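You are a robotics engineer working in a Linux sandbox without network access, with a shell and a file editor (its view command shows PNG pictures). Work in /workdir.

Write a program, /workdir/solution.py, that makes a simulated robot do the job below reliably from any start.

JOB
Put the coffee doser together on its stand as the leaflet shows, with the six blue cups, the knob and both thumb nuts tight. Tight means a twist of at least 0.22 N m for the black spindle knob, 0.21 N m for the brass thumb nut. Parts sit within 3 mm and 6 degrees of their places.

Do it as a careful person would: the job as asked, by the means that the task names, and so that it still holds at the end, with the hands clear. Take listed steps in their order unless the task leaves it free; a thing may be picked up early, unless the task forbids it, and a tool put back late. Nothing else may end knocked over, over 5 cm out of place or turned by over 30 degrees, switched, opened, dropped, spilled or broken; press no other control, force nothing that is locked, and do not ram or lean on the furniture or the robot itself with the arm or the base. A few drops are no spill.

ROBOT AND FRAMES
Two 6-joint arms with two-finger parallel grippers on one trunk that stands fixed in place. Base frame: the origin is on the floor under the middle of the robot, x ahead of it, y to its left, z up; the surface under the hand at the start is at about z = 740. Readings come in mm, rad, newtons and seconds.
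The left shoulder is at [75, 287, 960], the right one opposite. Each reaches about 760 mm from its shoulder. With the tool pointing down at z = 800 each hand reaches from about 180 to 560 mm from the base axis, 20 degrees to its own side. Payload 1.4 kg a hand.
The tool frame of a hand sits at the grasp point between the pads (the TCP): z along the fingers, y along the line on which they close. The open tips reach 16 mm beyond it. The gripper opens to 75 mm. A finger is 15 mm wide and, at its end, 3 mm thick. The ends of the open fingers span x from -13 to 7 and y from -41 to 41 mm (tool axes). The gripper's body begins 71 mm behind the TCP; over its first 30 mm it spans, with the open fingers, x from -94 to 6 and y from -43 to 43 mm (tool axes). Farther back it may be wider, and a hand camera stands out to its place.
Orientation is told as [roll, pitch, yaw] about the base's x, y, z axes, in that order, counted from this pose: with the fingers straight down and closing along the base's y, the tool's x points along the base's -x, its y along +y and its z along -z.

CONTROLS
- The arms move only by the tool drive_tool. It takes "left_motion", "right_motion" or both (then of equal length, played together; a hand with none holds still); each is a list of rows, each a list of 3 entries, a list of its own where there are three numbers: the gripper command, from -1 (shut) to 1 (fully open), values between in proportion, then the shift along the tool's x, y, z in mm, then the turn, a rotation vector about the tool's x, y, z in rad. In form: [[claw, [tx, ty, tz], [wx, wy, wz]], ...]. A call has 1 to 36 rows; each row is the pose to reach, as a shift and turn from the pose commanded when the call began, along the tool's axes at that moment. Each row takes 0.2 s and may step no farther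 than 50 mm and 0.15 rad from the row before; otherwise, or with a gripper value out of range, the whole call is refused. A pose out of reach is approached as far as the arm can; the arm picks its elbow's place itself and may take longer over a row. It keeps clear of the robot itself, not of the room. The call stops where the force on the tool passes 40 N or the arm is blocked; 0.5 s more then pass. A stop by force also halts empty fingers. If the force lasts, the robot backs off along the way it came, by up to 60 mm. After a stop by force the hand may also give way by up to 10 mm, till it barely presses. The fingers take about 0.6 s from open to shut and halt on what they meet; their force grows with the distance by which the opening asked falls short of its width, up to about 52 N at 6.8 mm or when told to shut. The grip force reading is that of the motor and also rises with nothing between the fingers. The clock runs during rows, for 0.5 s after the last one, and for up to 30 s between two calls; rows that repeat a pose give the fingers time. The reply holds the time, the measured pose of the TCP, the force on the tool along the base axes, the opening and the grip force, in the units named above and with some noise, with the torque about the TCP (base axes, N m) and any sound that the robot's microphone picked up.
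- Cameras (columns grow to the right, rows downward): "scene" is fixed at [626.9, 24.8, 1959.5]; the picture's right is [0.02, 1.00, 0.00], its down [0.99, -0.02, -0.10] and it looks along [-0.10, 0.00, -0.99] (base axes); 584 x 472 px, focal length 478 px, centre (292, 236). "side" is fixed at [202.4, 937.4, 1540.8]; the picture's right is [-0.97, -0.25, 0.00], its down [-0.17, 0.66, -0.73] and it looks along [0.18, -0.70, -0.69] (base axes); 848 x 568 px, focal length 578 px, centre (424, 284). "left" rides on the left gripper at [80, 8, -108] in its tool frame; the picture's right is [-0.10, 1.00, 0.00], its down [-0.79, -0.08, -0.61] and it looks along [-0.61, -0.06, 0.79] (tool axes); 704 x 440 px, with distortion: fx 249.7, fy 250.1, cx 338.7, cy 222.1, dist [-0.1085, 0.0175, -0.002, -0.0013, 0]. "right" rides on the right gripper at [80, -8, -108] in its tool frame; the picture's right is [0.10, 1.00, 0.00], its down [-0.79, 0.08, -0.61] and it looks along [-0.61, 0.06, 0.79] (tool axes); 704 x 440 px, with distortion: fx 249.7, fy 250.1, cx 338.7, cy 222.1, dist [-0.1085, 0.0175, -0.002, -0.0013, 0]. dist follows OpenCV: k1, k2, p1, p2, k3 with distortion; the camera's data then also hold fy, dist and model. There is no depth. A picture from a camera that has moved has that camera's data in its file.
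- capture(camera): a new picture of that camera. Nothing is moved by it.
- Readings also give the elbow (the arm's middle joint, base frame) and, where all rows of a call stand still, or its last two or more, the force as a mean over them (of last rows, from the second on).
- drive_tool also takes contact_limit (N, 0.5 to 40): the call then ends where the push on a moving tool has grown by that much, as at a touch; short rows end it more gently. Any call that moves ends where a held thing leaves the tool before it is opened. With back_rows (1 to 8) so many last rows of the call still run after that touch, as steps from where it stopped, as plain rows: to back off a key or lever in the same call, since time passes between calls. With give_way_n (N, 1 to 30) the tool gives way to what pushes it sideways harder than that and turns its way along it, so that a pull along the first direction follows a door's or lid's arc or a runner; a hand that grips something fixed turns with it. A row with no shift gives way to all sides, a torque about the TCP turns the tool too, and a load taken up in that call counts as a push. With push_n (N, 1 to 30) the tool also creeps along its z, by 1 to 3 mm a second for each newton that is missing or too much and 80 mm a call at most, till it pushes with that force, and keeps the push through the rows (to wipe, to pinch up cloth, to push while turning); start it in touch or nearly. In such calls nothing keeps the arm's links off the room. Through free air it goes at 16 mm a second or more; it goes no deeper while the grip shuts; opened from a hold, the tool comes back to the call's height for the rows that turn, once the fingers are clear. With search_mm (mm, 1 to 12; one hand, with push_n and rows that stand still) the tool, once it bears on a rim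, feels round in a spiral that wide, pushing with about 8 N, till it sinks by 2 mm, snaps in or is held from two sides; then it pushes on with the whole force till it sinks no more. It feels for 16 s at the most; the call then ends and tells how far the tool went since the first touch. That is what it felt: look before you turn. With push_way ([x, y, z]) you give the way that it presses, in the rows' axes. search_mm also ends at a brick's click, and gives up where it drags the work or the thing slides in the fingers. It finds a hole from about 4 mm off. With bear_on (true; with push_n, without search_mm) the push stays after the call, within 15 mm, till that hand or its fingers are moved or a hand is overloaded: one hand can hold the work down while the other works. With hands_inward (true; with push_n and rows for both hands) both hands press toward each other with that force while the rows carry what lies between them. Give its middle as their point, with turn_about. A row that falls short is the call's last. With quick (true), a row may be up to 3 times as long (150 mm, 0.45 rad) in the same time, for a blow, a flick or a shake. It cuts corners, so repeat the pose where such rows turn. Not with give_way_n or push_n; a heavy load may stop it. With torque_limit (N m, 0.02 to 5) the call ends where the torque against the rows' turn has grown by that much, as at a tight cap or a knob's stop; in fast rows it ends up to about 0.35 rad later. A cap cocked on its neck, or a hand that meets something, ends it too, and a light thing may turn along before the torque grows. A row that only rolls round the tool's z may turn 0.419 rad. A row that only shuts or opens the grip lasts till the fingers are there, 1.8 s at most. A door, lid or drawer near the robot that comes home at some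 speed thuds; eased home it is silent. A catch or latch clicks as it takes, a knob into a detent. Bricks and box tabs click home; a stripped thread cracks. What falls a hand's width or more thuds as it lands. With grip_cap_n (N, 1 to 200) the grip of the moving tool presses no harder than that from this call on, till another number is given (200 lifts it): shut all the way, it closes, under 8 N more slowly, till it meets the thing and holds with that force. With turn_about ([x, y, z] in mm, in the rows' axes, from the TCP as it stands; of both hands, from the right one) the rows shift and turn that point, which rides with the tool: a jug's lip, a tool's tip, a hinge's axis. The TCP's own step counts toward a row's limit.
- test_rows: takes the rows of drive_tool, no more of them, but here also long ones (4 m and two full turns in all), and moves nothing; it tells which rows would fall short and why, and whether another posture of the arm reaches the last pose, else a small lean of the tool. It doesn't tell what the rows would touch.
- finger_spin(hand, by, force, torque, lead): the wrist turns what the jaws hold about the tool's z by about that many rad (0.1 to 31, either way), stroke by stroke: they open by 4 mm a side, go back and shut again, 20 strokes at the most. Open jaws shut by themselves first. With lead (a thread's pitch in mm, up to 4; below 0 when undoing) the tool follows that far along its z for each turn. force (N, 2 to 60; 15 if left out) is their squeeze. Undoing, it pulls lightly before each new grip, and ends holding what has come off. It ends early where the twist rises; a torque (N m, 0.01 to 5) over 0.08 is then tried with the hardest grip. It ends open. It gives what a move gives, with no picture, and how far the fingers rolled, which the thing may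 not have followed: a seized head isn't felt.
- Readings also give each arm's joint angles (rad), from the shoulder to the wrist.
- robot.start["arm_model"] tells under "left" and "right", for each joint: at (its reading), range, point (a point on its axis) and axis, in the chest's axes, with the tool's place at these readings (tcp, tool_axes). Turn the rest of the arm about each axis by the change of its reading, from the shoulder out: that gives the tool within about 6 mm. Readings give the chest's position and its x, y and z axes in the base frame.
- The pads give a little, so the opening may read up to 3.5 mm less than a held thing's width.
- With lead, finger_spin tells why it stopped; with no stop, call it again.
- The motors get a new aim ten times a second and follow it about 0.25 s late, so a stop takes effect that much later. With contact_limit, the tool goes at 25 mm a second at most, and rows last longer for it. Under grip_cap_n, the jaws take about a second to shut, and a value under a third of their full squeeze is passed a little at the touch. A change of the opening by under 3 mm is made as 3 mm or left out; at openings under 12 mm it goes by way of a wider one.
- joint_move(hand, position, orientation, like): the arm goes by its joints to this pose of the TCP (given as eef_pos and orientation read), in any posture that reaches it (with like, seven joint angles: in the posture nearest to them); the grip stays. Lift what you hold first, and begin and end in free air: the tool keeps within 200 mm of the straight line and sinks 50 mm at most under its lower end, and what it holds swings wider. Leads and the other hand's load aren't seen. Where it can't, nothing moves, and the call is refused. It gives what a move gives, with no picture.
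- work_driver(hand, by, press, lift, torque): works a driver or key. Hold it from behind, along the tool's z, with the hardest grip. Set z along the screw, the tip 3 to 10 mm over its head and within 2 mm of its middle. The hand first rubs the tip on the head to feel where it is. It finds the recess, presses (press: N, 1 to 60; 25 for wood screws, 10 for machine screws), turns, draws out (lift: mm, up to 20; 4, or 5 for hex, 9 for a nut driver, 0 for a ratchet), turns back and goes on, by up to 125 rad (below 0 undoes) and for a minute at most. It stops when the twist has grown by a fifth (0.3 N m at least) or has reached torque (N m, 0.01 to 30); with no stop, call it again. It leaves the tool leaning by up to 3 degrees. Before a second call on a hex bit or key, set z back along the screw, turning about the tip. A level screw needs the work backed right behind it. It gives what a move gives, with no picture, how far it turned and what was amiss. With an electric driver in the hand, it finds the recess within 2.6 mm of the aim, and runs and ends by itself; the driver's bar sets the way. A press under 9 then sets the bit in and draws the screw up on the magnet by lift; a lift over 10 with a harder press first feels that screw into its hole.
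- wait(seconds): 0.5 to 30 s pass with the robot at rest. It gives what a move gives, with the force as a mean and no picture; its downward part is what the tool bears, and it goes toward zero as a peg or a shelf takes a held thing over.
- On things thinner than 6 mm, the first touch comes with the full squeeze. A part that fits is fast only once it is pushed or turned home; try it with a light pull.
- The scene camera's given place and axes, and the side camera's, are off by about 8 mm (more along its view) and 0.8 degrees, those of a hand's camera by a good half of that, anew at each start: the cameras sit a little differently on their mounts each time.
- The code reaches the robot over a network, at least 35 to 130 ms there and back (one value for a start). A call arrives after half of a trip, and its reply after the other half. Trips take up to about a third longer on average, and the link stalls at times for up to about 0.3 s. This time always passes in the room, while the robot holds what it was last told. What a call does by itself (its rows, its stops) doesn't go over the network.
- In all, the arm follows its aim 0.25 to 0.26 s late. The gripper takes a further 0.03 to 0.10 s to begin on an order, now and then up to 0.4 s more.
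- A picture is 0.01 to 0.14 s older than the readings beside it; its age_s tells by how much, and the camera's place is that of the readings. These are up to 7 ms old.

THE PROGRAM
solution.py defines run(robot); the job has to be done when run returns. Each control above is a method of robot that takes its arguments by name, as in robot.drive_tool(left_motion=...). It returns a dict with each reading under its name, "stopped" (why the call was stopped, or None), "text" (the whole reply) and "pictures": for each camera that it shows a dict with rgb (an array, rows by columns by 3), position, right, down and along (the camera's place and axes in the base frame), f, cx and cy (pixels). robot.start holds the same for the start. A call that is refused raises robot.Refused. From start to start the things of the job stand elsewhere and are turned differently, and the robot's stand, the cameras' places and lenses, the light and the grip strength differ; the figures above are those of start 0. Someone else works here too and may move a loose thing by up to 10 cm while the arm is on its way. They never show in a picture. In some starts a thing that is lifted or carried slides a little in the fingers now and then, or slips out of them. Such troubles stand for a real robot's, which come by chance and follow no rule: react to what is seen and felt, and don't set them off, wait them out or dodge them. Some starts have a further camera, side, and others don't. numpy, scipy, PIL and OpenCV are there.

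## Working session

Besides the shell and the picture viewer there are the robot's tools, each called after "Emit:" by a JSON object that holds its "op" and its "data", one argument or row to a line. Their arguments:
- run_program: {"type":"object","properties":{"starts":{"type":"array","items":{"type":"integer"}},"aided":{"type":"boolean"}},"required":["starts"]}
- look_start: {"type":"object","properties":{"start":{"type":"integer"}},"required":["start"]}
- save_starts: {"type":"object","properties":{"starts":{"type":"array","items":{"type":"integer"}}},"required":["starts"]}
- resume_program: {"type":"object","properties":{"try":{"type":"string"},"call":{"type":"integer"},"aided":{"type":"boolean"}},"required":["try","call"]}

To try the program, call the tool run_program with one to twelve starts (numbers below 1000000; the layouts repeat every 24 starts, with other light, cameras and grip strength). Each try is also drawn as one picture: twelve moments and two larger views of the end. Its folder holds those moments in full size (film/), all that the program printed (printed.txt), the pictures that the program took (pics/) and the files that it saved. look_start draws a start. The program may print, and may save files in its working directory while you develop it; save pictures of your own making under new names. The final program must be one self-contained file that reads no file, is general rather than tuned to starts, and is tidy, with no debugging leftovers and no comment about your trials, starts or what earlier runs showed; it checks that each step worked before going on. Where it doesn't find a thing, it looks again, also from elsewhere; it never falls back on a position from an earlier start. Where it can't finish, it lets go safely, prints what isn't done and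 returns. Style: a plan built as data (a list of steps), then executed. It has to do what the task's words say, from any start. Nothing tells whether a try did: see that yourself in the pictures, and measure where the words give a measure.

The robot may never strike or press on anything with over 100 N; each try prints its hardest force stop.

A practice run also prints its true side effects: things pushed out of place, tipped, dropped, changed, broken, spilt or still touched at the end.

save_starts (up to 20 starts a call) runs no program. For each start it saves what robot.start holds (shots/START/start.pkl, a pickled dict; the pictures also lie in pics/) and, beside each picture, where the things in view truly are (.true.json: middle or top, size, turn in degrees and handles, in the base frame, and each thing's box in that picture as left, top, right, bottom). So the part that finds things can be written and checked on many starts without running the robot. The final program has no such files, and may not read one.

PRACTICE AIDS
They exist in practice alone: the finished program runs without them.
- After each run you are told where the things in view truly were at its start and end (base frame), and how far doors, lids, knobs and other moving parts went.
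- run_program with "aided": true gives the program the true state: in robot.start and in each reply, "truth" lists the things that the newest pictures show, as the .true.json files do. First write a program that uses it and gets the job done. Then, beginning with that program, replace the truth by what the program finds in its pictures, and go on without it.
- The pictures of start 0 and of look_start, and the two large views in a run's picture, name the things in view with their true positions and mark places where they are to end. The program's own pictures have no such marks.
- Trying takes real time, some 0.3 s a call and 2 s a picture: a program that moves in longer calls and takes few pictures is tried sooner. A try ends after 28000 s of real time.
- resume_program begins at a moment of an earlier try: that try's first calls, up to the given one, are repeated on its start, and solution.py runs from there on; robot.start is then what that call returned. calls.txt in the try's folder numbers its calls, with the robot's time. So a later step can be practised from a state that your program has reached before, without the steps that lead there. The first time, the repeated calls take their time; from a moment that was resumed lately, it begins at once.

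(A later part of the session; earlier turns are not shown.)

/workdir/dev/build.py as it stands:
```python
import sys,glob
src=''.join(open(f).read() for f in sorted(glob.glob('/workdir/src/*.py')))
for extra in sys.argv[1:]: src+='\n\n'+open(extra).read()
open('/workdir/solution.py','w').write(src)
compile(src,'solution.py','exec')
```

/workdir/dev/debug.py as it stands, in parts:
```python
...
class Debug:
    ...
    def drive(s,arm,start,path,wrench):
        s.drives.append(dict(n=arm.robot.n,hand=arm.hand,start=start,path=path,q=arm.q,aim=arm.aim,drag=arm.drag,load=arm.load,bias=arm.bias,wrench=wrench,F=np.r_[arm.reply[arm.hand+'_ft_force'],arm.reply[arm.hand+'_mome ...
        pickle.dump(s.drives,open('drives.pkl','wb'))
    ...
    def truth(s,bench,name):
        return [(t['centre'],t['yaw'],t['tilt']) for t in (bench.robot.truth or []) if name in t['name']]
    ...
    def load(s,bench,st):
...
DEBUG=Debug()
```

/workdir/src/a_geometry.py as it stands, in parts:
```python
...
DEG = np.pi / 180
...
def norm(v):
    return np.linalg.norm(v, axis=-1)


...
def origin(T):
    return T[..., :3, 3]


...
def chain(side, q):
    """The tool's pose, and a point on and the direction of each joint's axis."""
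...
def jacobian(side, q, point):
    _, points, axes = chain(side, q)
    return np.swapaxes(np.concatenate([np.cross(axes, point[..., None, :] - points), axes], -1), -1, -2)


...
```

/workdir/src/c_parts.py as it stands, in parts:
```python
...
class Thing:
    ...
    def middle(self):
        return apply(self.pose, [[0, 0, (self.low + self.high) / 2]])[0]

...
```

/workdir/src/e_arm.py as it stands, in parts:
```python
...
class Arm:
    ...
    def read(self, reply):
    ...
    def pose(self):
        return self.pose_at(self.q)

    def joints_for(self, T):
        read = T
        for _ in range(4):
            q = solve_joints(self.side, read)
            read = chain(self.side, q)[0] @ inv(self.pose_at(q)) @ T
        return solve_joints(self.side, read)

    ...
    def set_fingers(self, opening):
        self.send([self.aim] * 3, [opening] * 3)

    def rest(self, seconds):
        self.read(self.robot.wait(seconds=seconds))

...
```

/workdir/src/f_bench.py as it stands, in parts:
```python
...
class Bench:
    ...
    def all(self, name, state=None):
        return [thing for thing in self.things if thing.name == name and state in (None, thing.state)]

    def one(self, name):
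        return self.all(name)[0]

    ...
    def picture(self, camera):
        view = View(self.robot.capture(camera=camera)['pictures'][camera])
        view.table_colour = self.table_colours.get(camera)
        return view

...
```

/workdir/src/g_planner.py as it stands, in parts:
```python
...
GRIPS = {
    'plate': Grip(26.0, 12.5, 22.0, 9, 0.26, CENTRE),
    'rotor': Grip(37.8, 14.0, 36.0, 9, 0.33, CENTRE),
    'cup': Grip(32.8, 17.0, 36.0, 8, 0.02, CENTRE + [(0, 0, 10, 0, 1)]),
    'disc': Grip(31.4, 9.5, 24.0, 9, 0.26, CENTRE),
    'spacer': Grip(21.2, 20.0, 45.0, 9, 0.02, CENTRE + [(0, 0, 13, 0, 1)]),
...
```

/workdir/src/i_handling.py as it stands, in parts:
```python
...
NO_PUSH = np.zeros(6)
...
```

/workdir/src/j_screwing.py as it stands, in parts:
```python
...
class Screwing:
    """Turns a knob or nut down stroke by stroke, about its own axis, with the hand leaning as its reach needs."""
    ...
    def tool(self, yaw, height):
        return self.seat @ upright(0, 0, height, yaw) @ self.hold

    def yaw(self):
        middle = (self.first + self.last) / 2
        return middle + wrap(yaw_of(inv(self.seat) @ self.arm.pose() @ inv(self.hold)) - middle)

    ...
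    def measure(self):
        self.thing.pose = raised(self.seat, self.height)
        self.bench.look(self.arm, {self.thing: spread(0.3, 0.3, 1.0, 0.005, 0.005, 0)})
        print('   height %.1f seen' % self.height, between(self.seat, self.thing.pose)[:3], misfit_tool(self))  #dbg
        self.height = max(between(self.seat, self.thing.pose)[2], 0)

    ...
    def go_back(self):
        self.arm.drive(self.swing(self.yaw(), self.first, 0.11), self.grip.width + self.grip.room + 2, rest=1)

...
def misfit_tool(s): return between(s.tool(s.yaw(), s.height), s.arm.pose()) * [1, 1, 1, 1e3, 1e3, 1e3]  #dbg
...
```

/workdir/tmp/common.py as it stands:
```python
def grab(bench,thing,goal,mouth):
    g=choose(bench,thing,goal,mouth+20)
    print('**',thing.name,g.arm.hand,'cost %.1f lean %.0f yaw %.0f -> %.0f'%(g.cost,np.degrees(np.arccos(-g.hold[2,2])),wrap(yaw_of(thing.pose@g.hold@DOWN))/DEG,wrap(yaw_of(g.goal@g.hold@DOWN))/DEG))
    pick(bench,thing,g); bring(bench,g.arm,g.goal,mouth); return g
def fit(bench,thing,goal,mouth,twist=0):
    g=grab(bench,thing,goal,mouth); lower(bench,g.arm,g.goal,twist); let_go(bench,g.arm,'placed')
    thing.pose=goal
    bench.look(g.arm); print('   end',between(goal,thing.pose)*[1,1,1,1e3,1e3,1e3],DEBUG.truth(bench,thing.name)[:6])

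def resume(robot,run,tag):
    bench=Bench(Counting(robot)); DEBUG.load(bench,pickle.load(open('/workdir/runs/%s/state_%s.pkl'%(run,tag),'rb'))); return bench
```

View /workdir/start0/pics/000_side.png

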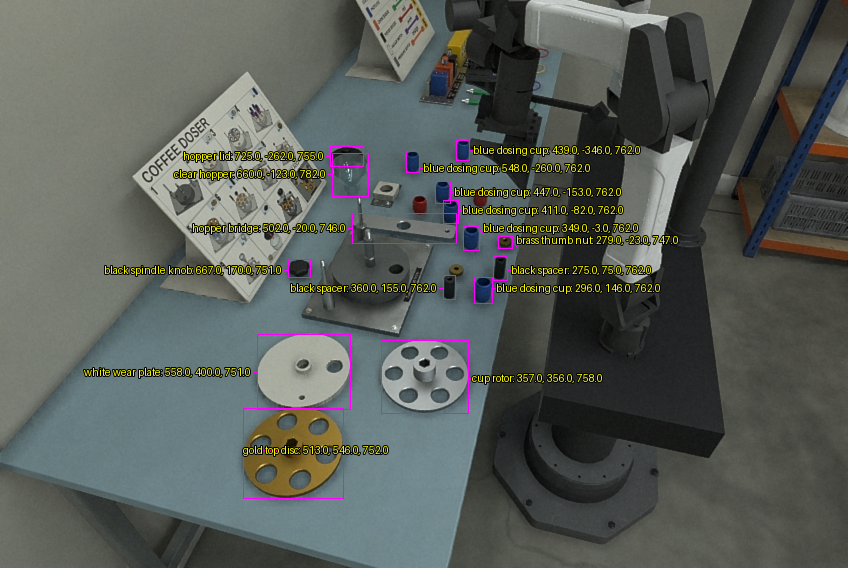

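```bash
cd /workdir; grep -v '^   \[' runs/023_start0/log.txt | cut -c1-170 | sed -n '331,700p' | grep -v 'stroke yaw'
```

```text
   at [ 1.4 -0.5 27. ] [-3.5 -9.5  0.7] [1.1, -0.4, 0.8] 20.3
   slide 0.7172543803467785 0.7794081808140751 [ -3.6   3.4   1.8 155.9 178.9  11.4]
   look#369 l d [-0.6  0.4  0.1] [-3.4 -5.9 -1.8] sta0.37 dis0.66 cup0.69 cup0.60 cup0.62 spa0.77
   stuck [  1.1  -1.1  22.6  -4.8 -13.4  -1.3] [0. 0.]
   at [ 1.2 -0.8 26.6] [-6.4 -3.9 -3.1] [-5.4, 1.9, -0.9] 20.3
   look#372 l d [ 0.1 -0.2 -0.2] [-0.9 -3.8 -0.4] sta0.39 dis0.67 cup0.68 cup0.66 cup0.70 spa0.75
   stuck [  1.5  -1.   21.8  -7.4 -11.2  -2.5] [-0.5  0.7]
   at [ 0.5 -1.6 13.8] [-4.9  1.6  1.3] [-0.6, 0.8, -0.2] 20.3
   at [ 1.5 -1.2  7. ] [-2.3 -4.8 -2.5] [-0.7, 0.4, 1.1] 20.3
   at [ 1.3 -1.2  0.8] [-5.8 -8.9 -1.1] [0.8, -0.8, 1.0] 20.3
   look#379 l d [-0.4  0.2 -1. ] [0.9 2.9 3. ] sta0.63 dis0.72 cup0.74 cup0.71 cup0.60 spa0.69
   end [-0.   0.4 -0.5 -3.4 -1.7  0. ] True [([570.0, 252.0, 821.0], 33.0, 0), ([570.0, 59.0, 821.0], 6.0, 0)]
== state s11 call 379 t 797.4
** pick knob [657.5 172.8 740. ] left cost 6.9 lean 48 yaw -60 -> -21 [-4.1  7.1 25.5] to [510.7 161.3 861. ] tilt 0 t 797
   wide 0.4153588484810195 0.516452556414525
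   look#381 l d [-4.8 -1.5  1.4] [ 9.4 -9.2 10.6] sta0.44 pla0.54 dis0.51 rot0.46 cup0.63 cup0.58 kno0.46 spa0.66 spa0.70
   wide 0.5137104509404368 0.5985109092448061
   look#383 l d [-2.3  2.2  1.3] [-3.1 14.1 -2.9] sta0.56 pla0.64 rot0.68 cup0.63 kno0.53 spa0.57
   settle 6.295844365452345 [  5.7  -1.6   7.7   0.3 -22.6  -1.4]
   gap 39.0 51.8
   wide 0.5136812699206035 0.6105011069592555
   look#388 l d [ 1.7 -0.1 -0.4] [ 2.2 -2.9 -1.1] sta0.58 pla0.71 rot0.64 kno0.63
   hold [-1.9  1.1 -5.5 -7.9 18.1  1.8]
   look#391 l d [-0.5  0.1 -0.4] [1.4 4.7 2.9] sta0.56 pla0.73 dis0.70 rot0.62 cup0.79 cup0.69 cup0.73 cup0.76 cup0.73 cup0.69 kno0.68 spa0.73 spa0.63
   look#393 l d [-0.2 -0.1  0.5] [-0.  -0.7 -0.1] sta0.62 pla0.75 dis0.66 rot0.59 cup0.78 cup0.68 cup0.74 cup0.74 cup0.75 cup0.69 kno0.69 spa0.73 spa0.56
   slid [ 1.  -1.2 -0.2 -2.9  0.4  0.1]
   at [-1.4 -1.6 15.7] [-12.  -10.5  -4.4] [0.1, -0.7, 0.9] 39.0
   at [1.5 2.1 9.1] [ -2.8 -12.9   1.7] [0.3, -0.8, 1.9] 39.0
   look#396 l d [ 0.1 -0.2 -0. ] [0.6 0.2 0.8] sta0.65 pla0.71 dis0.66 rot0.59 cup0.80 cup0.68 cup0.75 cup0.74 cup0.74 cup0.67 kno0.67 spa0.74 spa0.56
   stuck [  4.5   0.3   9.3  -9.8 -28.2   3.9] [0. 0.]
   at [-2.1  0.9 13.1] [-1.8 -8.2  7.2] [0.7, 0.0, -2.5] 39.0
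   look#399 l d [-0. -0.  0.] [-0.3  0.1 -0.1] sta0.62 pla0.74 dis0.65 rot0.54 cup0.80 cup0.68 cup0.77 cup0.75 cup0.75 cup0.67 kno0.65 spa0.74 spa0.57
   stuck [  0.6  -1.5   9.3  -8.3 -19.2   0. ] [-2.2 -0.2]
   at [-0.4  0.1 15. ] [ -2.5 -11.2   4.6] [1.8, 1.0, -1.6] 39.0
   look#403 l d [-0.1 -0.   0. ] [-0.7  0.7  0.8] sta0.63 pla0.75 dis0.65 rot0.57 cup0.79 cup0.67 cup0.77 cup0.76 cup0.77 cup0.68 kno0.64 spa0.75 spa0.56
   stuck [-1.7  0.   9.2 -3.6 -9.8 -2.9] [-2.3  0.6]
   at [-4.   0.5  9.2] [ 0.6  5.6 -5.7] [-0.5, 0.1, -2.3] 39.0
   look#406 l d [0.2 0.5 0. ] [ 1.4 -0.9  2.2] sta0.64 pla0.73 dis0.66 rot0.57 cup0.80 cup0.68 cup0.78 cup0.73 cup0.76 cup0.68 kno0.66 spa0.75 spa0.55
   stuck [  3.    0.2   9.4  -5.7 -31.5   6.1] [-1.7  0.8]
   at [-1.7  1.9 15.6] [-1.5 -5.3  2.5] [0.0, -0.4, -2.8] 39.0
   at [-0.6  1.   9.4] [ -4.3 -10.8  -1.9] [0.6, 0.0, 2.8] 39.0
   look#410 l d [-0.3 -0.7 -0.1] [-0.8  0.7 -2.7] sta0.66 pla0.72 dis0.65 rot0.60 cup0.80 cup0.68 cup0.76 cup0.75 cup0.76 cup0.68 kno0.69 spa0.76 spa0.56
   stuck [  3.4  -1.3   9.4  -9.  -27.2  -3.9] [-0.9  0.6]
   at [-2.1 -0.8 13.5] [-3.9 -3.8  1.3] [1.6, 0.3, -0.3] 39.0
   look#414 l d [-0.1 -0.2  0.1] [ 0.1 -0.  -0.3] sta0.65 pla0.75 dis0.66 rot0.58 cup0.80 cup0.71 cup0.79 cup0.77 cup0.77 cup0.69 kno0.67 spa0.75 spa0.54
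   stuck [ -0.5  -1.6   9.3  -6.2 -18.3  -1.6] [-3.   0.3]
   at [-4.6  0.2 12.2] [-5.8 -5.9 -7. ] [0.5, 0.1, -2.2] 39.0
   look#417 l d [ 0.1  0.2 -0. ] [ 0.2 -0.4  1.3] sta0.65 pla0.75 dis0.66 rot0.52 cup0.80 cup0.69 cup0.76 cup0.74 cup0.77 cup0.68 kno0.68 spa0.75 spa0.53
   stuck [  0.5   2.3   9.3  -5.  -23.9   3.4] [-3.1  1.1]
   at [-5.   1.6 14. ] [-0.6 -7.   4.6] [-0.1, 0.6, -3.1] 39.0
   look#420 l d [ 0.1  0.2 -0.1] [ 0.8  0.  -0.8] sta0.64 pla0.74 dis0.65 rot0.57 cup0.80 cup0.68 cup0.77 cup0.77 cup0.77 cup0.68 kno0.65 spa0.74 spa0.53
   stuck [-4.5  0.9  8.5 -4.2 -8.8  3.9] [-4.8 -0.2]
   at [-4.   2.6  4.1] [ 5.4 15.5  2.9] [-2.2, 1.2, 1.3] 39.0
   at [-3.9  2.3  3.7] [ 2.4 -4.6  9.9] [-2.5, 2.2, 8.0] 38.6
   look#426 l d [-0.3 -0.3 -0.3] [-1.3  3.1  0.1] sta0.53 dis0.71 cup0.76 cup0.71 cup0.76 cup0.77 cup0.74 cup0.72 kno0.45 spa0.76 spa0.64
   end [-0.2 -0.1  2.4 -2.3 -5.4  0.1] True [([518.0, 155.0, 875.0], -7.0, 0)]
== state s12 call 426 t 886.9
** stroke left cost 5.5 lean 23 [ 50. -80.] t 886.9
   look#428 l d [-0.3  1.2 -0. ] [-4.  -2.8 -0.6] sta0.59 pla0.77 dis0.74 rot0.58 cup0.62 cup0.75 cup0.65 cup0.78 cup0.79 cup0.82 kno0.43 spa0.68 spa0.73
   look#430 l d [-0.2  0.3  0. ] [-2.  -2.7 -3.8] sta0.62 pla0.74 dis0.69 rot0.41 cup0.76 cup0.74 cup0.70 cup0.77 cup0.78 kno0.43 spa0.62 spa0.74
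   settle 0.6184031387722071 [-0.3  0.4 -0.3  1.1  8.5  3.3]
   look#440 l d [0.3 0.1 0.1] [0.1 0.3 0.9] sta0.62 pla0.75 dis0.68 rot0.41 cup0.74 cup0.65 cup0.73 cup0.76 cup0.77 kno0.49 spa0.59 spa0.74
   height 6.2 seen [-0.3  0.1  6.4] [-0.9  1.1  0.1  4.   5.  -0. ]
   look#449 l d [ 0.1 -0.3 -0. ] [ 0.5  1.7 -0.4] sta0.62 pla0.76 dis0.70 rot0.47 cup0.76 cup0.62 cup0.73 cup0.75 cup0.77 kno0.36 spa0.60 spa0.74
   height 4.3 seen [0.  0.  4.3] [ 1.3 -1.  -0.9 -0.3  2.6  0. ]
   look#458 l d [-0.   0.3 -0.2] [-0.1 -1.   0.1] sta0.63 pla0.75 dis0.70 rot0.43 cup0.76 cup0.71 cup0.71 cup0.76 cup0.76 kno0.39 spa0.63 spa0.74
   height 2.1 seen [0.  0.  2.1] [ 0.4 -0.2 -0.4 -3.2 -5.7 -0. ]
   look#469 l d [0.3 0.1 0.2] [-0.1  0.4  0.6] sta0.64 pla0.74 dis0.71 rot0.44 cup0.75 cup0.64 cup0.74 cup0.77 cup0.76 kno0.43 spa0.65 spa0.74
   height 0.0 seen [-0.2 -0.  -0.2] [ 0.4  0.6 -0.2  1.4 -1.8 -0. ]
   met the left arm was stopped: stopped in row 19 (left hand): the torque grew by the amount asked; the commanded pose is now the measured one
   look#472 l d [-0.   0.  -0.1] [ 0.1 -0.1 -0.2] sta0.65 pla0.75 dis0.71 rot0.47 cup0.76 cup0.69 cup0.73 cup0.76 cup0.75 kno0.45 spa0.62 spa0.74
   height 0.0 seen [ 0.1 -0.2 -0.6] [-0.1 -0.5 -1.1  0.3 -0.  -0. ]
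   twist 0.07 yaw -2.1 [ -2.8 -14.8   5.3 -13.3 -11.7 -14.4] [3.9, -2.2, 1.0] 39.0
   twist 0.05 yaw -4.8 [ -7.9 -13.9   3.9  -9.6 -11.2  -8.6] [5.4, -2.5, 1.2] 39.0
   twist 0.08 yaw -6.9 [ -7.2 -18.   10.8 -17.2 -10.4 -15.8] [4.1, -2.9, 0.7] 39.0
   twist 0.14 yaw -9.5 [ -7.2 -17.2   9.2 -15.4 -10.6 -13.8] [5.9, -2.7, 1.7] 39.0
   twist 0.12 yaw -12.2 [ -7.9 -14.8   5.3 -12.3 -10.5 -10.5] [5.8, -3.7, 0.5] 39.0
   twist 0.08 yaw -14.5 [ -8.5 -14.5   4.8 -11.1 -13.6 -13.1] [4.9, -2.9, 0.2] 39.0
   twist 0.13 yaw -16.6 [ -9.4 -15.3   5.3 -13.2 -16.1 -21.4] [3.9, -3.3, 1.8] 39.0
   twist 0.24 yaw -18.8 [ -9.2 -17.8  10.6 -19.5 -15.9 -27.5] [5.8, -3.2, 0.8] 38.6
   twist 0.19 yaw -21.5 [ -9.5 -14.2   3.2 -11.7 -17.2 -22.3] [4.0, -4.5, 0.5] 38.6
   twist 0.2 yaw -23.6 [ -9.9 -14.2   3.8 -12.3 -18.4 -30.8] [2.5, -2.4, -1.1] 38.6
   twist 0.25 yaw -25.5 [ -7.8 -20.3  14.9 -24.2 -15.2 -41.1] [3.5, -3.0, 1.4] 38.6
   twist 0.26 yaw -27.8 [ -8.4 -18.4  11.7 -22.1 -18.2 -44.2] [4.9, -2.9, 1.2] 38.6
   twist 0.33 yaw -30.1 [ -8.8 -17.   10.  -21.  -19.1 -47.9] [4.4, -1.9, 1.0] 38.6
   twist 0.35 yaw -32.4 [ -9.4 -16.1   7.7 -18.1 -22.2 -51.4] [4.4, -2.0, -0.4] 38.6
   twist 0.43 yaw -34.3 [ -9.7 -16.9   9.7 -21.5 -25.8 -61.7] [0.9, -1.3, -0.3] 38.6
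   look#491 l d [ 0.1 -0.3  0.1] [-1.3  1.4  0.2] sta0.66 pla0.77 dis0.70 rot0.56 cup0.65 cup0.74 cup0.73 cup0.74 cup0.75 kno0.53 spa0.72 spa0.73
   height 0.0 seen [ 0.  -0.2 -0.5] [-0.6  0.1 -0.7 -3.3  1.9  0. ]
   tight [([518.0, 155.0, 866.0], -30.0, 0)]
== state s13 call 492 t 1225.3
** pick bridge [492.  -14.1 740. ] left cost 7.2 lean 30 yaw 1 -> -93 [-37.8  -0.6  19.3] to [562.7 160.7 860. ] tilt 4 t 1225
   look#494 l d [0.3 0.4 0.7] [-1.7 -1.3 -1.7] sta0.62 pla0.73 dis0.66 rot0.67 bri0.72 cup0.50 cup0.72 cup0.73 cup0.72 cup0.64 cup0.70 red0.62 spa0.79
   look#496 l d [-0.1 -0.6  0. ] [ 4.1  0.7 -1.2] sta0.62 pla0.73 rot0.65 bri0.64 cup0.75 cup0.60 cup0.69 red0.53
   settle 0.7809765005607385 [-0.6  0.6 -1.5 -9.6  1.2  1. ]
   gap 46.0 51.7
   look#498 l d [ 0.6  0.1 -0.7] [5.6 0.4 0.9] sta0.62 pla0.73 rot0.64 bri0.63 cup0.64 cup0.69 red0.59 cup0.63
   hold [ 0.7 -0.5  1.6 12.6 -1.3 -1.7]
   slide 0.1637900754472616 0.6367869219600912 [  1.1  -1.4  -8.3 185.2 -34.6  24.6]
   look#502 l d [-1.  -0.1  1. ] [ 1.9 -4.6  0.4] sta0.60 pla0.74 dis0.64 rot0.60 bri0.64 cup0.63 cup0.70 cup0.72 kno0.57 spa0.57
   look#504 l d [-0.1  0.3  0.1] [ 0.5 -1.2  0.1] sta0.67 pla0.70 dis0.65 rot0.63 bri0.57 cup0.53 cup0.66 cup0.56 cup0.74 kno0.46 spa0.63
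   slid [  -3.7    0.7   -1.1  -53.  -192.3  -11.7]
   at [-1.7  4.1 10.3] [12.1 -1.4  9.6] [-5.7, -0.5, -2.3] 45.6
   at [-0.1  0.4  2.4] [-2.4 -6.8  3.3] [1.1, 0.2, -2.6] 45.6
   look#509 l d [-0.3 -0.1 -0.2] [ 3.8 -0.9 -1.4] sta0.62 pla0.77 dis0.64 rot0.70 bri0.66 cup0.68 cup0.68 cup0.67 cup0.57 cup0.74 kno0.46
   end [ 0.1 -0.1  0.1  4.2 -1.3  0.4] True [([570.0, 155.0, 849.0], -90.0, 0)]
== state s14 call 509 t 1265.0
** pick nut [270.2 -13.8 740. ] left cost 1.1 lean 23 yaw -50 -> -1 [-2.8  3.4 19. ] to [563.9 257.7 861. ] tilt 0 t 1265
   look#511 l d [0.7 0.4 0.5] [ 3.5  0.7 -1.1] sta0.69 pla0.70 dis0.73 rot0.69 cup0.74 cup0.62 nut0.77 spa0.84
   look#513 l d [-0.4 -0.  -0.1] [ 0.4  0.2 -2.4] sta0.71 pla0.74 rot0.76 nut0.66
   settle 0.9559001218876311 [  0.6  -0.5  -0.3 -14.1  -4.    0.9]
   gap 26.9 51.8
   slide 0.6117482320297556 0.6418145377635487 [  2.6  -3.8  -2.7 -30.7 -27.4   4.3]
   look#516 l d [-0.1  0.1 -0. ] [ 1.1 -0.7 -0.7] sta0.71 pla0.74 rot0.74 nut0.61
   hold [-1.1  1.2  0.1 13.2  5.6  1.2]
   look#519 l d [ 0.4 -0.5  0.4] [-1.9  4.9  0.3] sta0.56 pla0.72 dis0.70 rot0.71 bri0.72 cup0.69 cup0.78 cup0.66 cup0.63 cup0.75 kno0.45 nut0.75 spa0.80
   look#521 l d [-0.2  0.1  0.2] [ 3.9  0.9 -0.4] sta0.56 pla0.68 dis0.69 rot0.68 bri0.69 cup0.70 cup0.77 cup0.80 cup0.66 cup0.71 kno0.42 nut0.71 spa0.81
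   slid [-0.5  0.7  0.4 -5.1 -8.5 -0.1]
   at [ 0.9  0.8 13.3] [-3.3  2.4 -1.8] [3.5, -0.3, 0.3] 26.9
   at [ 0.5 -0.4  0.9] [ 0.8 -3.   5.2] [-0.6, 0.5, 0.8] 26.9
   look#526 l d [ 0.3 -0.2  0.1] [ 0.8  1.1 -2.4] sta0.57 pla0.72 dis0.69 rot0.73 bri0.72 cup0.67 cup0.81 cup0.75 cup0.69 cup0.76 kno0.46 nut0.67 spa0.78
   end [-0.1 -0.1  1.3 -1.5 -1.7  0. ] True [([570.0, 252.0, 870.0], 179.0, 0)]
== state s15 call 526 t 1302.2
** stroke left cost 7.2 lean 30 [ 60. -70.] t 1302.2
   look#528 l d [-0.5 -0.4  0.2] [0.6 1.2 3.8] sta0.75 dis0.69 bri0.68 cup0.70 cup0.63 nut0.72 spa0.80
   look#530 l d [ 0.6  0.2 -1.3] [ 3.2 -1.5 -3.2] sta0.67 dis0.72 bri0.67 cup0.65 cup0.78 cup0.62 kno0.41 nut0.69 spa0.82
   settle 0.9603601427971121 [ 0.2  1.1 -1.9 -8.2  0.9 -1.9]
   look#540 l d [-0.1  0.4 -0.1] [ 1.9 -0.8 -1.1] sta0.65 dis0.74 bri0.64 cup0.68 cup0.77 cup0.64 kno0.41 nut0.68 spa0.72
   height 5.5 seen [ 0.1 -0.1  5.2] [ 0.5  1.1  0.   2.  -0.6 -0. ]
   look#549 l d [-0.2  0.2 -0.4] [ 0.6 -1.3 -0.6] sta0.65 dis0.73 bri0.68 cup0.67 cup0.77 cup0.64 kno0.38 nut0.68 spa0.84
   height 3.4 seen [-0.  -0.   3.4] [-0.5  0.4 -0.3 -3.1 -0.6  0. ]
   look#558 l d [-0.  -0.3  0.1] [ 0.2 -1.4 -0.6] sta0.66 dis0.74 bri0.68 cup0.75 cup0.77 cup0.67 kno0.39 nut0.69 spa0.81
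   height 1.6 seen [0.1 0.  1.5] [-0.5  1.   0.3  4.9 -1.1 -0. ]
   look#570 l d [ 0.1  0.2 -0. ] [0.8 0.8 0.3] sta0.63 dis0.74 bri0.67 cup0.75 cup0.76 cup0.63 kno0.36 nut0.65 spa0.84
   height 0.0 seen [-0.   0.  -0.1] [ 1.   0.9 -0.2  2.3 -2.9 -0. ]
   met the left arm was stopped: stopped in row 32 (left hand): the torque grew by the amount asked; the commanded pose is now the measured one
   look#573 l d [-0.1  0.1 -0. ] [ 0.6 -0.3  0.4] sta0.68 dis0.74 bri0.68 cup0.71 cup0.77 cup0.66 kno0.34 nut0.65 spa0.84
   height 0.0 seen [-0.   0.  -0.3] [ 0.5  1.6  0.4  3.1 -5.1 -0. ]
   twist 0.16 yaw -1.6 [  8.3 -22.1  23.4 -27.  -17.9 -25.1] [4.7, -0.5, 0.2] 26.1
   twist 0.2 yaw -3.7 [  1.3 -22.9  24.3 -29.8 -20.9 -32.9] [5.4, -1.6, 1.5] 26.1
   twist 0.19 yaw -6.0 [ -7.4 -18.8  17.  -24.4 -21.8 -35.4] [4.9, -2.3, 2.4] 26.1
   twist 0.24 yaw -8.6 [ -5.7 -15.3  10.5 -17.3 -17.5 -33.5] [5.1, -2.2, 1.5] 26.1
   twist 0.25 yaw -10.7 [ -5.  -18.7  18.2 -26.1 -16.2 -40.5] [5.3, -1.7, 1.5] 26.1
   twist 0.29 yaw -13.1 [ -5.4 -16.5  13.3 -20.7 -17.9 -41.9] [5.1, -2.0, 1.9] 26.1
   twist 0.33 yaw -15.2 [ -6.  -15.1  10.1 -17.8 -21.4 -49.9] [3.7, -1.9, 1.3] 26.1
   twist 0.37 yaw -17.6 [ -5.9 -15.    9.8 -17.1 -21.8 -50.5] [1.6, -2.1, 0.0] 26.1
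   twist 0.44 yaw -20.0 [ -6.6 -14.5   8.7 -16.5 -24.2 -53.6] [4.3, -1.4, 0.9] 26.1
   look#586 l d [ 0.  -0.8  0.1] [-5.4 -0.5  0.1] sta0.75 dis0.68 bri0.67 cup0.66 cup0.77 cup0.77 kno0.27 nut0.66 spa0.80
   height 0.0 seen [-0.   0.  -0.2] [  1.4   0.9  -0.2  -5.9 -19.6  -0. ]
   tight [([570.0, 252.0, 862.0], 148.0, 0)]
== state s16 call 587 t 1673.3
** pick nut [351.6  99.5 740. ] left cost 1.4 lean 35 yaw -30 -> -21 [-5.1  2.9 18.4] to [561.6  63.7 861. ] tilt 0 t 1673
   look#589 l d [ 0.4 -0.2  0.3] [-0.9  2.9  0.5] sta0.75 pla0.82 dis0.58 rot0.68 bri0.62 cup0.77 cup0.65 cup0.73 cup0.59 nut0.70 nut0.64 spa0.82
   look#591 l d [-0.3  0.1  0.3] [2.9 1.8 1.3] sta0.76 pla0.82 rot0.66 cup0.75 cup0.75 cup0.58 cup0.73 nut0.66 spa0.74
   settle 0.6901781307896567 [ 0.6  0.4 -0.5 -1.2 -1.5 -2.7]
   gap 26.9 51.6
   look#593 l d [-0.  -0.2  0.2] [0.  0.9 0.5] sta0.76 pla0.82 rot0.74 cup0.79 cup0.74 cup0.69 cup0.77 nut0.63 spa0.81
   hold [-0.6  0.4  0.5 -0.7 -1.8  2.8]
   slide 0.6466328196868294 0.6830343679389024 [  7.8  -3.8  -3.1 -16.6 -38.  -34.8]
   look#596 l d [-0.9  0.4  0.1] [-2.2  1.5  0.1] sta0.55 dis0.67 bri0.68 cup0.77 cup0.62 kno0.33 nut0.65 nut0.46 spa0.82
   look#598 l d [0.  0.4 0.2] [ 1.  -0.3  0.1] sta0.55 dis0.67 bri0.68 cup0.84 cup0.58 kno0.31 nut0.64 spa0.83
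   slid [-0.7  0.2  0.3 -0.3 -2.6  0. ]
   at [ 1.5  1.  14.6] [-2.6 -2.1  0.4] [0.1, 0.7, -0.1] 26.9
   at [ 0.  -0.5  5.7] [-6.1 -3.5  3.5] [0.9, -0.1, 2.0] 26.9
   at [0.5 0.5 1.2] [ 3.8 -2.1  0.4] [1.9, -0.6, 5.3] 26.9
   look#604 l d [-0.3  0.1 -0.5] [-1.5  2.  -1.4] sta0.55 dis0.65 bri0.67 cup0.73 cup0.60 kno0.37 nut0.64 spa0.82
   end [ 0.1  0.1  1.  -1.5 -1.   0. ] True [([570.0, 252.0, 862.0], 148.0, 0)]
== state s17 call 604 t 1706.4
** stroke left cost 8.6 lean 44 [ 30. -80.] t 1706.4
   look#606 l d [-0.7 -0.1 -0.2] [ 0.8  4.3 -1.8] sta0.52 pla0.71 dis0.69 rot0.68 bri0.70 cup0.74 cup0.58 cup0.77 cup0.80 kno0.55 nut0.66 nut0.62 spa0.83
   look#608 l d [-0.1 -0.2 -0. ] [ 1.9 -2.5 -1.9] sta0.56 pla0.67 dis0.63 rot0.62 bri0.72 cup0.76 cup0.60 cup0.69 cup0.73 kno0.50 nut0.66 nut0.57 spa0.83
   settle 0.9325757998711531 [ 0.   0.9  1.2 -0.9 11.  -0.1]
   look#618 l d [0.1 0.2 0.1] [-2.2 -0.2 -0.9] sta0.57 pla0.67 dis0.63 rot0.64 bri0.71 cup0.74 cup0.62 cup0.69 cup0.71 kno0.53 nut0.66 nut0.68 spa0.84
   height 5.5 seen [ 0.  -0.   5.8] [-0.2  0.1 -1.5 -0.9  3.2  0. ]
   look#627 l d [-0.2  0.2  0.3] [-1.  -0.5  0. ] sta0.57 pla0.68 dis0.63 rot0.65 bri0.72 cup0.75 cup0.64 cup0.71 cup0.71 kno0.53 nut0.65 nut0.67 spa0.84
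   height 4.3 seen [ 0.  -0.1  4.3] [-1.2  0.6 -1.4 -4.8 -3.5  0. ]
   look#636 l d [-0.1  0.2  0. ] [ 0.6 -0.8  0.9] sta0.58 pla0.68 dis0.63 rot0.65 bri0.71 cup0.75 cup0.65 cup0.67 cup0.72 kno0.52 nut0.62 nut0.67 spa0.84
   height 2.8 seen [-0.  -0.   2.8] [-0.7  0.4 -0.2  0.3 -1.4 -0. ]
   look#645 l d [-0.  0. -0.] [-0.6  1.5 -1.1] sta0.57 pla0.69 dis0.63 rot0.64 bri0.71 cup0.75 cup0.64 cup0.68 cup0.72 kno0.52 nut0.66 nut0.63 spa0.84
   height 1.3 seen [-0.   0.   1.2] [-1.3  0.3 -1.5  0.2  4.1  0. ]
   met the left arm was stopped: stopped in row 29 (left hand): the torque grew by the amount asked; the commanded pose is now the measured one
   look#657 l d [0.2 0.  0.2] [-1.7 -1.3  0.4] sta0.56 pla0.65 dis0.62 rot0.66 bri0.71 cup0.75 cup0.62 cup0.67 cup0.74 kno0.55 nut0.67 nut0.63 spa0.83
   height 0.0 seen [ 0.   0.  -0.2] [-0.1 -0.2 -0.6  1.1  0.1 -0. ]
   twist 0.19 yaw -1.3 [ -7.8 -28.   31.4 -32.1 -25.4 -34.7] [3.9, -4.7, 1.5] 26.5
   twist 0.18 yaw -3.7 [ -8.4 -28.1  30.9 -31.2 -27.7 -35.8] [4.6, -3.9, 0.8] 26.5
   twist 0.18 yaw -6.1 [ -9.9 -24.6  22.7 -23.2 -31.8 -36.6] [2.7, -2.6, 0.7] 26.5
   twist 0.21 yaw -8.4 [ -9.9 -23.6  20.4 -21.3 -34.8 -40.2] [3.4, -4.1, 0.4] 26.5
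   twist 0.27 yaw -10.6 [-10.  -21.   15.1 -16.8 -35.5 -45.5] [4.1, -4.4, 0.2] 26.5
   twist 0.3 yaw -13.2 [ -8.4 -23.3  21.1 -22.  -31.1 -43.6] [3.5, -3.7, 0.3] 26.5
   twist 0.26 yaw -15.8 [ -7.7 -19.3  11.2  -7.3 -30.9 -39.3] [3.2, -4.1, -0.2] 26.9
   twist 0.27 yaw -18.3 [ -7.4 -19.6  11.3  -6.2 -30.  -40.9] [3.3, -2.4, 1.0] 26.9
   twist 0.32 yaw -20.9 [ -7.4 -18.9   7.8   2.  -30.6 -35.4] [4.6, -4.8, -0.6] 26.9
   twist 0.25 yaw -23.6 [ -7.9 -21.2  13.1  -2.6 -29.5 -31.8] [4.1, -3.6, -0.7] 26.5
   twist 0.19 yaw -26.1 [ -7.7 -22.4  15.   -2.9 -30.  -30.3] [3.9, -3.9, 1.5] 26.5
   twist 0.1 yaw -28.8 [ -7.2 -23.8  16.6  -1.7 -27.4 -26.8] [3.1, -3.1, -0.4] 26.5
   met the left arm was stopped: stopped in row 5 (left hand): the torque grew by the amount asked; the commanded pose is now the measured one
   look#675 l d [-0.1 -0.1 -0.1] [ 0.8 -0.4  0.7] sta0.58 pla0.67 dis0.61 rot0.63 bri0.70 cup0.73 cup0.62 cup0.65 cup0.73 kno0.53 nut0.65 nut0.67 spa0.84
   height 0.0 seen [-0.  -0.  -0.1] [-0.3  0.4  3.1 -1.  -2.4 -0. ]
   twist 0.17 yaw -1.7 [ -7.9 -15.4  23.4 -27.9 -24.8 -25.2] [3.9, -2.9, 0.4] 26.1
   twist 0.21 yaw -3.9 [ -7.1 -12.5  16.4 -21.5 -24.9 -32.3] [3.5, -4.0, 0.9] 26.1
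   twist 0.22 yaw -6.4 [ -6.1  -9.1   8.1 -11.2 -22.7 -32. ] [3.6, -3.2, 1.4] 26.1
   twist 0.34 yaw -8.3 [ -8.5 -15.8  21.  -23.2 -32.8 -42.5] [2.8, -2.8, 1.1] 26.1
   twist 0.38 yaw -10.8 [ -7.8 -13.2  14.7 -15.7 -30.3 -42.7] [3.6, -3.2, 0.3] 26.1
   twist 0.41 yaw -13.1 [ -8.  -12.5  12.9 -13.3 -32.5 -43.7] [3.2, -3.4, 0.4] 26.5
   twist 0.4 yaw -15.6 [ -8.5 -15.5  17.  -14.  -35.4 -43.4] [2.4, -4.0, 0.0] 26.5
   twist 0.3 yaw -18.5 [ -8.1 -13.9  13.6  -6.3 -31.5 -35.9] [3.3, -2.6, 1.2] 26.5
   twist 0.33 yaw -20.5 [ -9.2 -15.3  15.2  -6.  -37.3 -42.4] [2.8, -2.1, 1.4] 26.9
   twist 0.32 yaw -23.4 [ -8.1 -14.7  14.2  -3.4 -33.1 -34.8] [3.9, -3.7, 0.0] 26.9
   twist 0.32 yaw -26.3 [ -6.1 -12.    8.1   5.7 -26.4 -27.2] [4.5, -3.4, 1.1] 26.9
   twist 0.24 yaw -28.5 [ -6.4 -12.7  10.    3.3 -28.4 -33.9] [3.5, -3.5, -0.2] 26.5
   twist 0.22 yaw -31.4 [ -5.   -9.6   3.1  10.7 -21.2 -28.7] [3.4, -2.6, 0.2] 26.5
   twist 0.1 yaw -34.4 [ -4.4 -12.    8.4  23.2 -15.9 -19.6] [3.6, -2.9, 1.0] 26.5
   look#693 l d [-0.4 -0.4 -0.4] [2.6 1.8 0.7] sta0.64 pla0.50 dis0.59 rot0.42 bri0.71 cup0.57 cup0.54 cup0.67 kno0.39 nut0.67 nut0.62 spa0.84
   height 0.0 seen [ 0.  -0.  -0.2] [  3.2  -0.3   2.5 -14.1 -22.7  -0. ]
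   tight [([570.0, 252.0, 862.0], 149.0, 0)]
== state s18 call 694 t 2122.4
** pick hopper [ 648.6 -118.3  740. ] right cost 2.9 lean 59 yaw 20 -> 59 [-19.1  34.5  80.2] to [562.7 160.7 842. ] tilt 0 t 2122
   look#698 r d [0.6 0.3 0.1] [ 2.9 -2.   2.1] sta0.50 dis0.66 rot0.66 bri0.76 cup0.68 nut0.70 spa0.74 hop0.66
   look#700 r d [-0.3  0.4  0.6] [-2.4  2.2 -2.6] sta0.62 pla0.70 dis0.67 rot0.73 bri0.69 cup0.74 nut0.66 spa0.72 hop0.47
   settle 0.9898782435534286 [ 0.9 -0.1  0.7  3.5  1.6  4.3]
   gap 5.5 51.3
   look#704 r d [-0.   0.3  0.1] [-2.2  1.1  1.2] sta0.60 pla0.52 dis0.66 rot0.72 bri0.69 cup0.72 nut0.67 spa0.69 hop0.44
   hold [ 2.3 -0.4  0.8  1.  14.  -5.5]
   look#707 r d [0.  0.2 0. ] [ 0.8 -2.  -0.9] dis0.74 bri0.59 cup0.76 cup0.73 kno0.42 nut0.63 hop0.50
   shows hopper 2.17 0.5
   look#709 r d [-0.2  0.3 -0.4] [-0.2 -2.3 -1.4] dis0.70 bri0.56 cup0.71 cup0.81 kno0.43 nut0.58 hop0.53
   slid [  1.3   0.4  -0.2 -15.6  26.1  -0.1]
   at [-1.4 -1.7 17. ] [ 2.1  3.5 -3.3] [-1.8, -2.6, -0.7] 5.5
   at [0.7 0.3 8.5] [-2.2 -1.4 -4.5] [0.4, 1.3, 1.0] 5.5
   at [ 0.8  1.1 -0.8] [ 2.1 -7.1  1.6] [-0.1, 0.4, 0.0] 5.5
   look#715 r d [-0.6 -0.1  0.3] [-0.2 -1.5  2.5] dis0.83 bri0.42 cup0.82 kno0.66 nut0.41 hop0.66
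   end [  0.3  -0.1  -1.4 -10.8   2.9  -0. ] True [([570.0, 155.0, 849.0], -90.0, 0), ([571.0, 155.0, 883.0], -59.0, 0), ([725.0, -262.0, 755.0], -141.0, 0)]
== state s19 call 715 t 2167.5
** pick lid [ 715.7 -258.5  740. ] right cost 5.3 lean 59 yaw -0 -> 39 [-9.2  0.  34.2] to [562.7 160.7 919. ] tilt 0 t 2168
   look#717 r d [ 0.2  0.  -0.1] [ 2.3  1.8 -0.1] lid0.62
   look#719 r d [-0.1 -0.   0.8] [-1.1  6.1 -0.1] lid0.59
   settle 0.5095453194827411 [-0.5  0.   0.1  8.3 -1.9  7.8]
   gap 22.2 51.7
   look#724 r d [0. 0. 0.] [0. 0. 0.] lid0.57
   hold [ 0.4 -0.1 -0.1 -3.5  6.  -7.6]
   look#727 r d [ 0.2  0.2 -0.2] [ 1.4 -2.3 -0.2] dis0.74 bri0.43 lid0.56 kno0.68 nut0.58 hop0.63
   wide 0.5485662271015069 0.5469594593751576
   look#729 r d [-0.7  0.1 -1.2] [-2.1 -0.2  0.4] dis0.79 bri0.47 lid0.54 cup0.47 kno0.53 nut0.62 hop0.56
   slid [ 0.4 -0.   0.   0.5  1.2  0. ]
   at [-0.9  0.6  5.6] [-5.9  1.3  0. ] [6.1, 4.5, 0.2] 22.6
   at [ 1.1  1.1 -1.3] [-0.3 -6.8  0.5] [-1.5, -0.7, -0.8] 22.6
   look#734 r d [-0.5 -0.3  1.5] [-0.5  1.8  0.1] bri0.44 lid0.69 nut0.56 hop0.64
   end [-0.3 -0.1  0.1 -1.  -3.1 -0. ] True [([570.0, 156.0, 934.0], -102.0, 0)]
== state s20 call 734 t 2203.8
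END t 2222.7 calls 742 cpu 191.108234522
```

```bash
cd /workdir; ls runs/023_start1 runs/023_start0; grep -v '^   \[' runs/023_start1/log.txt | cut -c1-170 | grep -E 'tight|twist|\*\* stroke|met|state s1[2-8]'; ls runs/023_start0/../ | head -3; cat runs/023_start0/printed.txt | tail -20
```

```text
runs/023_start0:
calls.txt
drives.pkl
film
film.png
log.txt
looks.pkl
pics
printed.txt
solution.py
state_ready.pkl
state_s01.pkl
state_s02.pkl
state_s03.pkl
state_s04.pkl
state_s05.pkl
state_s06.pkl
state_s07.pkl
state_s08.pkl
state_s09.pkl
state_s10.pkl
state_s11.pkl
state_s12.pkl
state_s13.pkl
state_s14.pkl
state_s15.pkl
state_s16.pkl
state_s17.pkl
state_s18.pkl
state_s19.pkl
state_s20.pkl

runs/023_start1:
calls.txt
drives.pkl
film
film.png
log.txt
looks.pkl
pics
printed.txt
solution.py
state_ready.pkl
state_s01.pkl
state_s02.pkl
state_s03.pkl
state_s04.pkl
state_s05.pkl
state_s06.pkl
state_s07.pkl
state_s08.pkl
state_s09.pkl
state_s10.pkl
state_s11.pkl
state_s12.pkl
state_s13.pkl
state_s14.pkl
state_s15.pkl
state_s16.pkl
state_s17.pkl
state_s18.pkl
state_s19.pkl
state_s20.pkl
== state s12 call 352 t 743.3
** stroke left cost 5.5 lean 23 [ 40. -90.] t 743.3
   met the left arm was stopped: stopped in row 21 (left hand): the torque grew by the amount asked; the commanded pose is now the measured one
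   twist 0.16 yaw -1.3 [  7.4 -12.    2.6  -8.4 -15.5 -30.4] [4.4, -1.4, 0.4] 39.7
   twist 0.24 yaw -3.4 [  7.1 -10.8   0.4  -7.7 -17.  -37.2] [1.0, -1.3, 0.1] 39.7
   twist 0.28 yaw -5.7 [  5.5 -14.    5.8 -12.9 -17.6 -41.7] [1.2, -0.4, 0.6] 39.7
   twist 0.34 yaw -8.2 [  0.7 -13.    3.8 -10.5 -20.2 -43.2] [0.9, -0.9, -0.8] 39.7
   twist 0.37 yaw -10.7 [ -6.2 -11.2   0.8  -8.6 -18.8 -41.5] [3.7, -4.1, 2.5] 39.7
   twist 0.17 yaw -13.4 [ -7.5 -16.2   9.5 -14.5 -18.1 -37.4] [2.6, -2.2, 0.6] 39.7
   twist 0.19 yaw -15.8 [ -7.3 -15.9   9.8 -15.6 -17.9 -39.2] [1.4, -0.8, -0.9] 39.7
   twist 0.2 yaw -18.4 [ -7.  -16.    9.6 -14.1 -16.8 -35.7] [1.4, -0.9, -0.2] 39.7
   twist 0.17 yaw -21.0 [ -6.8 -13.3   4.5  -8.6 -16.  -34. ] [3.6, -3.0, 0.4] 39.7
   twist 0.22 yaw -22.8 [ -5.5 -20.3  17.7 -22.5 -15.4 -46.1] [0.7, -2.1, 0.8] 39.7
   twist 0.23 yaw -25.8 [ -2.9 -12.2   2.6  -7.5 -15.9 -38.8] [1.2, -1.6, -1.2] 39.7
   twist 0.31 yaw -27.7 [ -3.5 -19.   15.5 -19.6 -16.5 -48.4] [2.4, -1.4, 0.8] 39.7
   twist 0.32 yaw -30.0 [ -3.7 -16.2   9.7 -14.2 -20.  -53.6] [2.0, -2.0, 1.0] 39.7
   twist 0.4 yaw -32.0 [ -6.5 -20.4  17.9 -22.5 -21.4 -59.7] [2.5, -2.3, 2.2] 39.7
   twist 0.44 yaw -34.6 [ -7.  -14.2   6.9 -11.8 -21.7 -58.4] [3.3, -2.6, 1.0] 39.7
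   tight [([518.0, 105.0, 866.0], 1.0, 0)]
== state s13 call 419 t 1076.7
== state s14 call 435 t 1112.5
== state s15 call 454 t 1150.5
** stroke left cost 7.2 lean 30 [ 50. -80.] t 1150.5
   met the left arm was stopped: stopped in row 28 (left hand): the torque grew by the amount asked; the commanded pose is now the measured one
   twist 0.16 yaw -1.9 [ 11.3 -14.9   5.9  -8.9 -17.  -21.5] [5.7, -1.8, 0.9] 26.7
   twist 0.14 yaw -4.2 [ 10.7 -13.2   2.8  -7.6 -19.7 -26.5] [2.4, -0.9, -0.2] 26.5
   twist 0.03 yaw -6.9 [  8.7 -11.4  -0.9  -4.2 -20.7 -21.2] [2.8, -1.3, 1.1] 26.5
   twist 0.11 yaw -9.1 [  5.4 -11.5  -1.1  -4.2 -25.5 -26.4] [4.6, -1.7, 1.2] 26.2
   twist 0.19 yaw -11.5 [ -2.4 -16.5   9.8 -14.3 -19.  -30.2] [3.7, -1.3, 1.2] 26.2
   twist 0.18 yaw -13.8 [ -3.8 -11.3   0.1  -5.  -19.4 -32.6] [4.6, -1.9, 0.8] 26.2
   twist 0.27 yaw -16.0 [ -2.7 -16.9  11.2 -15.  -17.7 -37.4] [4.1, -1.7, 0.4] 25.9
   twist 0.26 yaw -18.4 [ -3.1 -19.1  15.4 -19.1 -18.7 -39.9] [3.6, -2.2, 0.9] 25.9
   twist 0.37 yaw -20.6 [ -3.8 -16.    7.6 -12.2 -21.7 -45.9] [-0.8, -1.6, 0.6] 26.2
   twist 0.38 yaw -22.9 [ -5.2 -14.3   5.1 -10.5 -26.3 -49.5] [4.2, -1.2, 0.8] 26.2
   twist 0.43 yaw -25.3 [ -5.3 -13.    2.4  -6.7 -26.7 -50.6] [4.0, -1.5, 0.3] 26.2
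   tight [([570.0, 202.0, 862.0], 71.0, 0)]
== state s16 call 518 t 1480.3
== state s17 call 537 t 1513.5
** stroke left cost 8.9 lean 44 [ 20. -80.] t 1513.5
   met the left arm was stopped: stopped in row 22 (left hand): the torque grew by the amount asked; the commanded pose is now the measured one
   twist 0.18 yaw -1.5 [ -9.  -27.8  29.7 -31.4 -29.2 -29.7] [2.4, -4.2, 0.9] 26.7
   twist 0.21 yaw -3.9 [ -8.8 -23.7  20.7 -24.2 -30.2 -31.4] [3.9, -3.6, 1.2] 26.7
   twist 0.21 yaw -6.1 [ -9.  -29.3  33.2 -36.  -31.8 -36.9] [2.0, -2.6, 1.0] 26.7
   twist 0.26 yaw -8.4 [ -9.4 -20.4  13.3 -16.8 -33.6 -40.3] [3.3, -3.4, 1.2] 26.7
   twist 0.25 yaw -10.5 [-10.8 -18.9   9.1 -12.1 -40.5 -45.5] [3.4, -3.8, 1.5] 26.7
   twist 0.29 yaw -13.1 [ -9.5 -15.7   3.2  -7.1 -36.5 -45.5] [2.4, -3.1, 0.1] 26.7
   twist 0.36 yaw -15.2 [ -8.6 -22.1  19.3 -23.7 -35.5 -52.2] [2.3, -3.3, 0.1] 26.7
   twist 0.33 yaw -17.5 [ -8.5 -18.4   8.2  -9.6 -38.3 -55.9] [3.4, -3.6, 0.5] 26.7
   twist 0.3 yaw -20.2 [ -8.  -22.   16.  -14.9 -37.  -49.6] [2.2, -2.6, 1.1] 26.7
   twist 0.34 yaw -23.1 [ -7.4 -22.   14.7  -9.3 -34.5 -42.3] [3.3, -3.6, 1.4] 26.7
   twist 0.24 yaw -25.5 [ -6.7 -24.4  19.5 -12.3 -32.8 -43.1] [3.0, -2.4, 0.4] 26.7
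   twist 0.24 yaw -28.4 [ -6.8 -21.2  11.2  -1.3 -31.5 -36.2] [3.1, -2.8, -0.3] 26.7
   twist 0.17 yaw -30.9 [ -6.5 -22.7  14.2  -2.6 -30.7 -35.7] [4.3, -2.9, -1.5] 26.7
   twist 0.15 yaw -34.0 [ -4.6 -24.4  17.   -2.2 -21.5 -25.5] [3.9, -2.1, -1.5] 26.5
   met the left arm was stopped: stopped in row 4 (left hand): the torque grew by the amount asked; the commanded pose is now the measured one
   twist 0.13 yaw -1.7 [ -8.  -30.   52.3 -55.  -22.9 -30.2] [2.8, -3.1, 0.6] 26.5
   twist 0.16 yaw -4.3 [ -8.7 -19.4  29.7 -36.3 -24.2 -26.9] [3.2, -4.8, 0.3] 26.2
   twist 0.08 yaw -6.4 [ -8.8 -18.4  26.4 -32.4 -26.9 -34.5] [3.2, -3.8, 1.8] 26.2
   twist 0.22 yaw -8.4 [ -9.1 -23.9  36.9 -40.8 -31.7 -42.9] [3.7, -3.7, 0.7] 26.2
   twist 0.32 yaw -10.9 [ -9.  -18.5  24.7 -27.6 -31.8 -44.1] [3.3, -3.2, 1.1] 26.2
   twist 0.37 yaw -12.8 [ -8.8 -23.3  33.7 -35.9 -35.6 -54.2] [2.1, -3.5, 1.6] 26.2
   twist 0.46 yaw -15.5 [ -8.8 -16.7  17.8 -18.3 -34.8 -50.1] [2.0, -3.9, 1.0] 26.2
   tight [([570.0, 202.0, 862.0], 72.0, 0)]
== state s18 call 626 t 1868.6
003_start0
004_start0
005_start0
Trouble: the spacer does not go in
END t 2222.7 calls 742 cpu 191.108234522
```

```bash
cd /workdir; cat > tmp/e_tight.py <<'EOF'
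exec(open('/workdir/tmp/common.py').read())
def run(robot):
    RUN,TAG,CALL,NAME,PLACE=CASE
    b=resume(robot,RUN,TAG); b.robot.n=CALL
    d=[d for d in pickle.load(open('/workdir/runs/%s/drives.pkl'%RUN,'rb')) if d['n']<=CALL][-1]
    seat=b.one('stand').pose@PLACE
    thing=min(b.all(NAME,'placed'),key=lambda t:norm(t.middle()-origin(seat))); thing.pose=seat
    arm=b.arms[d['hand']=='right']; arm.aim,arm.q,arm.drag,arm.bias=d['aim'],d['q'],d['drag'],d['bias']; arm.read(robot.start); arm.opening=GRIPS[NAME].width+GRIPS[NAME].room+2
    s=Screwing(b,thing,seat); s.measure()
    def show(tag):
        b.picture(arm.hand); r=arm.reply
        J=jacobian(arm.side,arm.q,origin(chain(arm.side,arm.q)[0]))
        print(tag,'truth',[t[1] for t in DEBUG.truth(b,NAME)],'hand %.1f'%((s.yaw()-s.first)/DEG),'M',r[arm.hand+'_moment'],'lag',((arm.aim-arm.q)*1e3).round(0),'F',r[arm.hand+'_ft_force'],'gap',arm.gap,'mis',misfit_tool(s)[:5],'t',b.robot.t)
    show('start')
    for M in (0.1,0.2,0.3,0.4,0.5,0.7,1.0):
        arm.set_fingers(0.0); show('shut')
        for k in range(6):
            y=s.yaw()-1.0*DEG
            arm.drive(arm.joints_for(s.tool(y,s.height)[None]),wrench=[0,0,-1,0,0,-M],rest=3); show(' M%.1f'%M)
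        arm.rest(3.0); show(' rested')
        arm.drive([arm.q],wrench=NO_PUSH,rest=0); s.go_back(); show('open')
EOF
(echo "CASE=('023_start0','s12',472,'knob',upright(0,0,115))"; cat tmp/e_tight.py) > tmp/e.py; python3 dev/build.py dev/debug.py tmp/e.py; sed -n 468,475p runs/023_start0/calls.txt | cut -c1-150
```

```text
468 1184.4 s drive_tool
469 1184.6 s capture
470 1191.8 s drive_tool
471 1196.2 s drive_tool
472 1196.4 s capture
473 1198.2 s drive_tool
474 1199.7 s drive_tool
475 1201.1 s drive_tool
```

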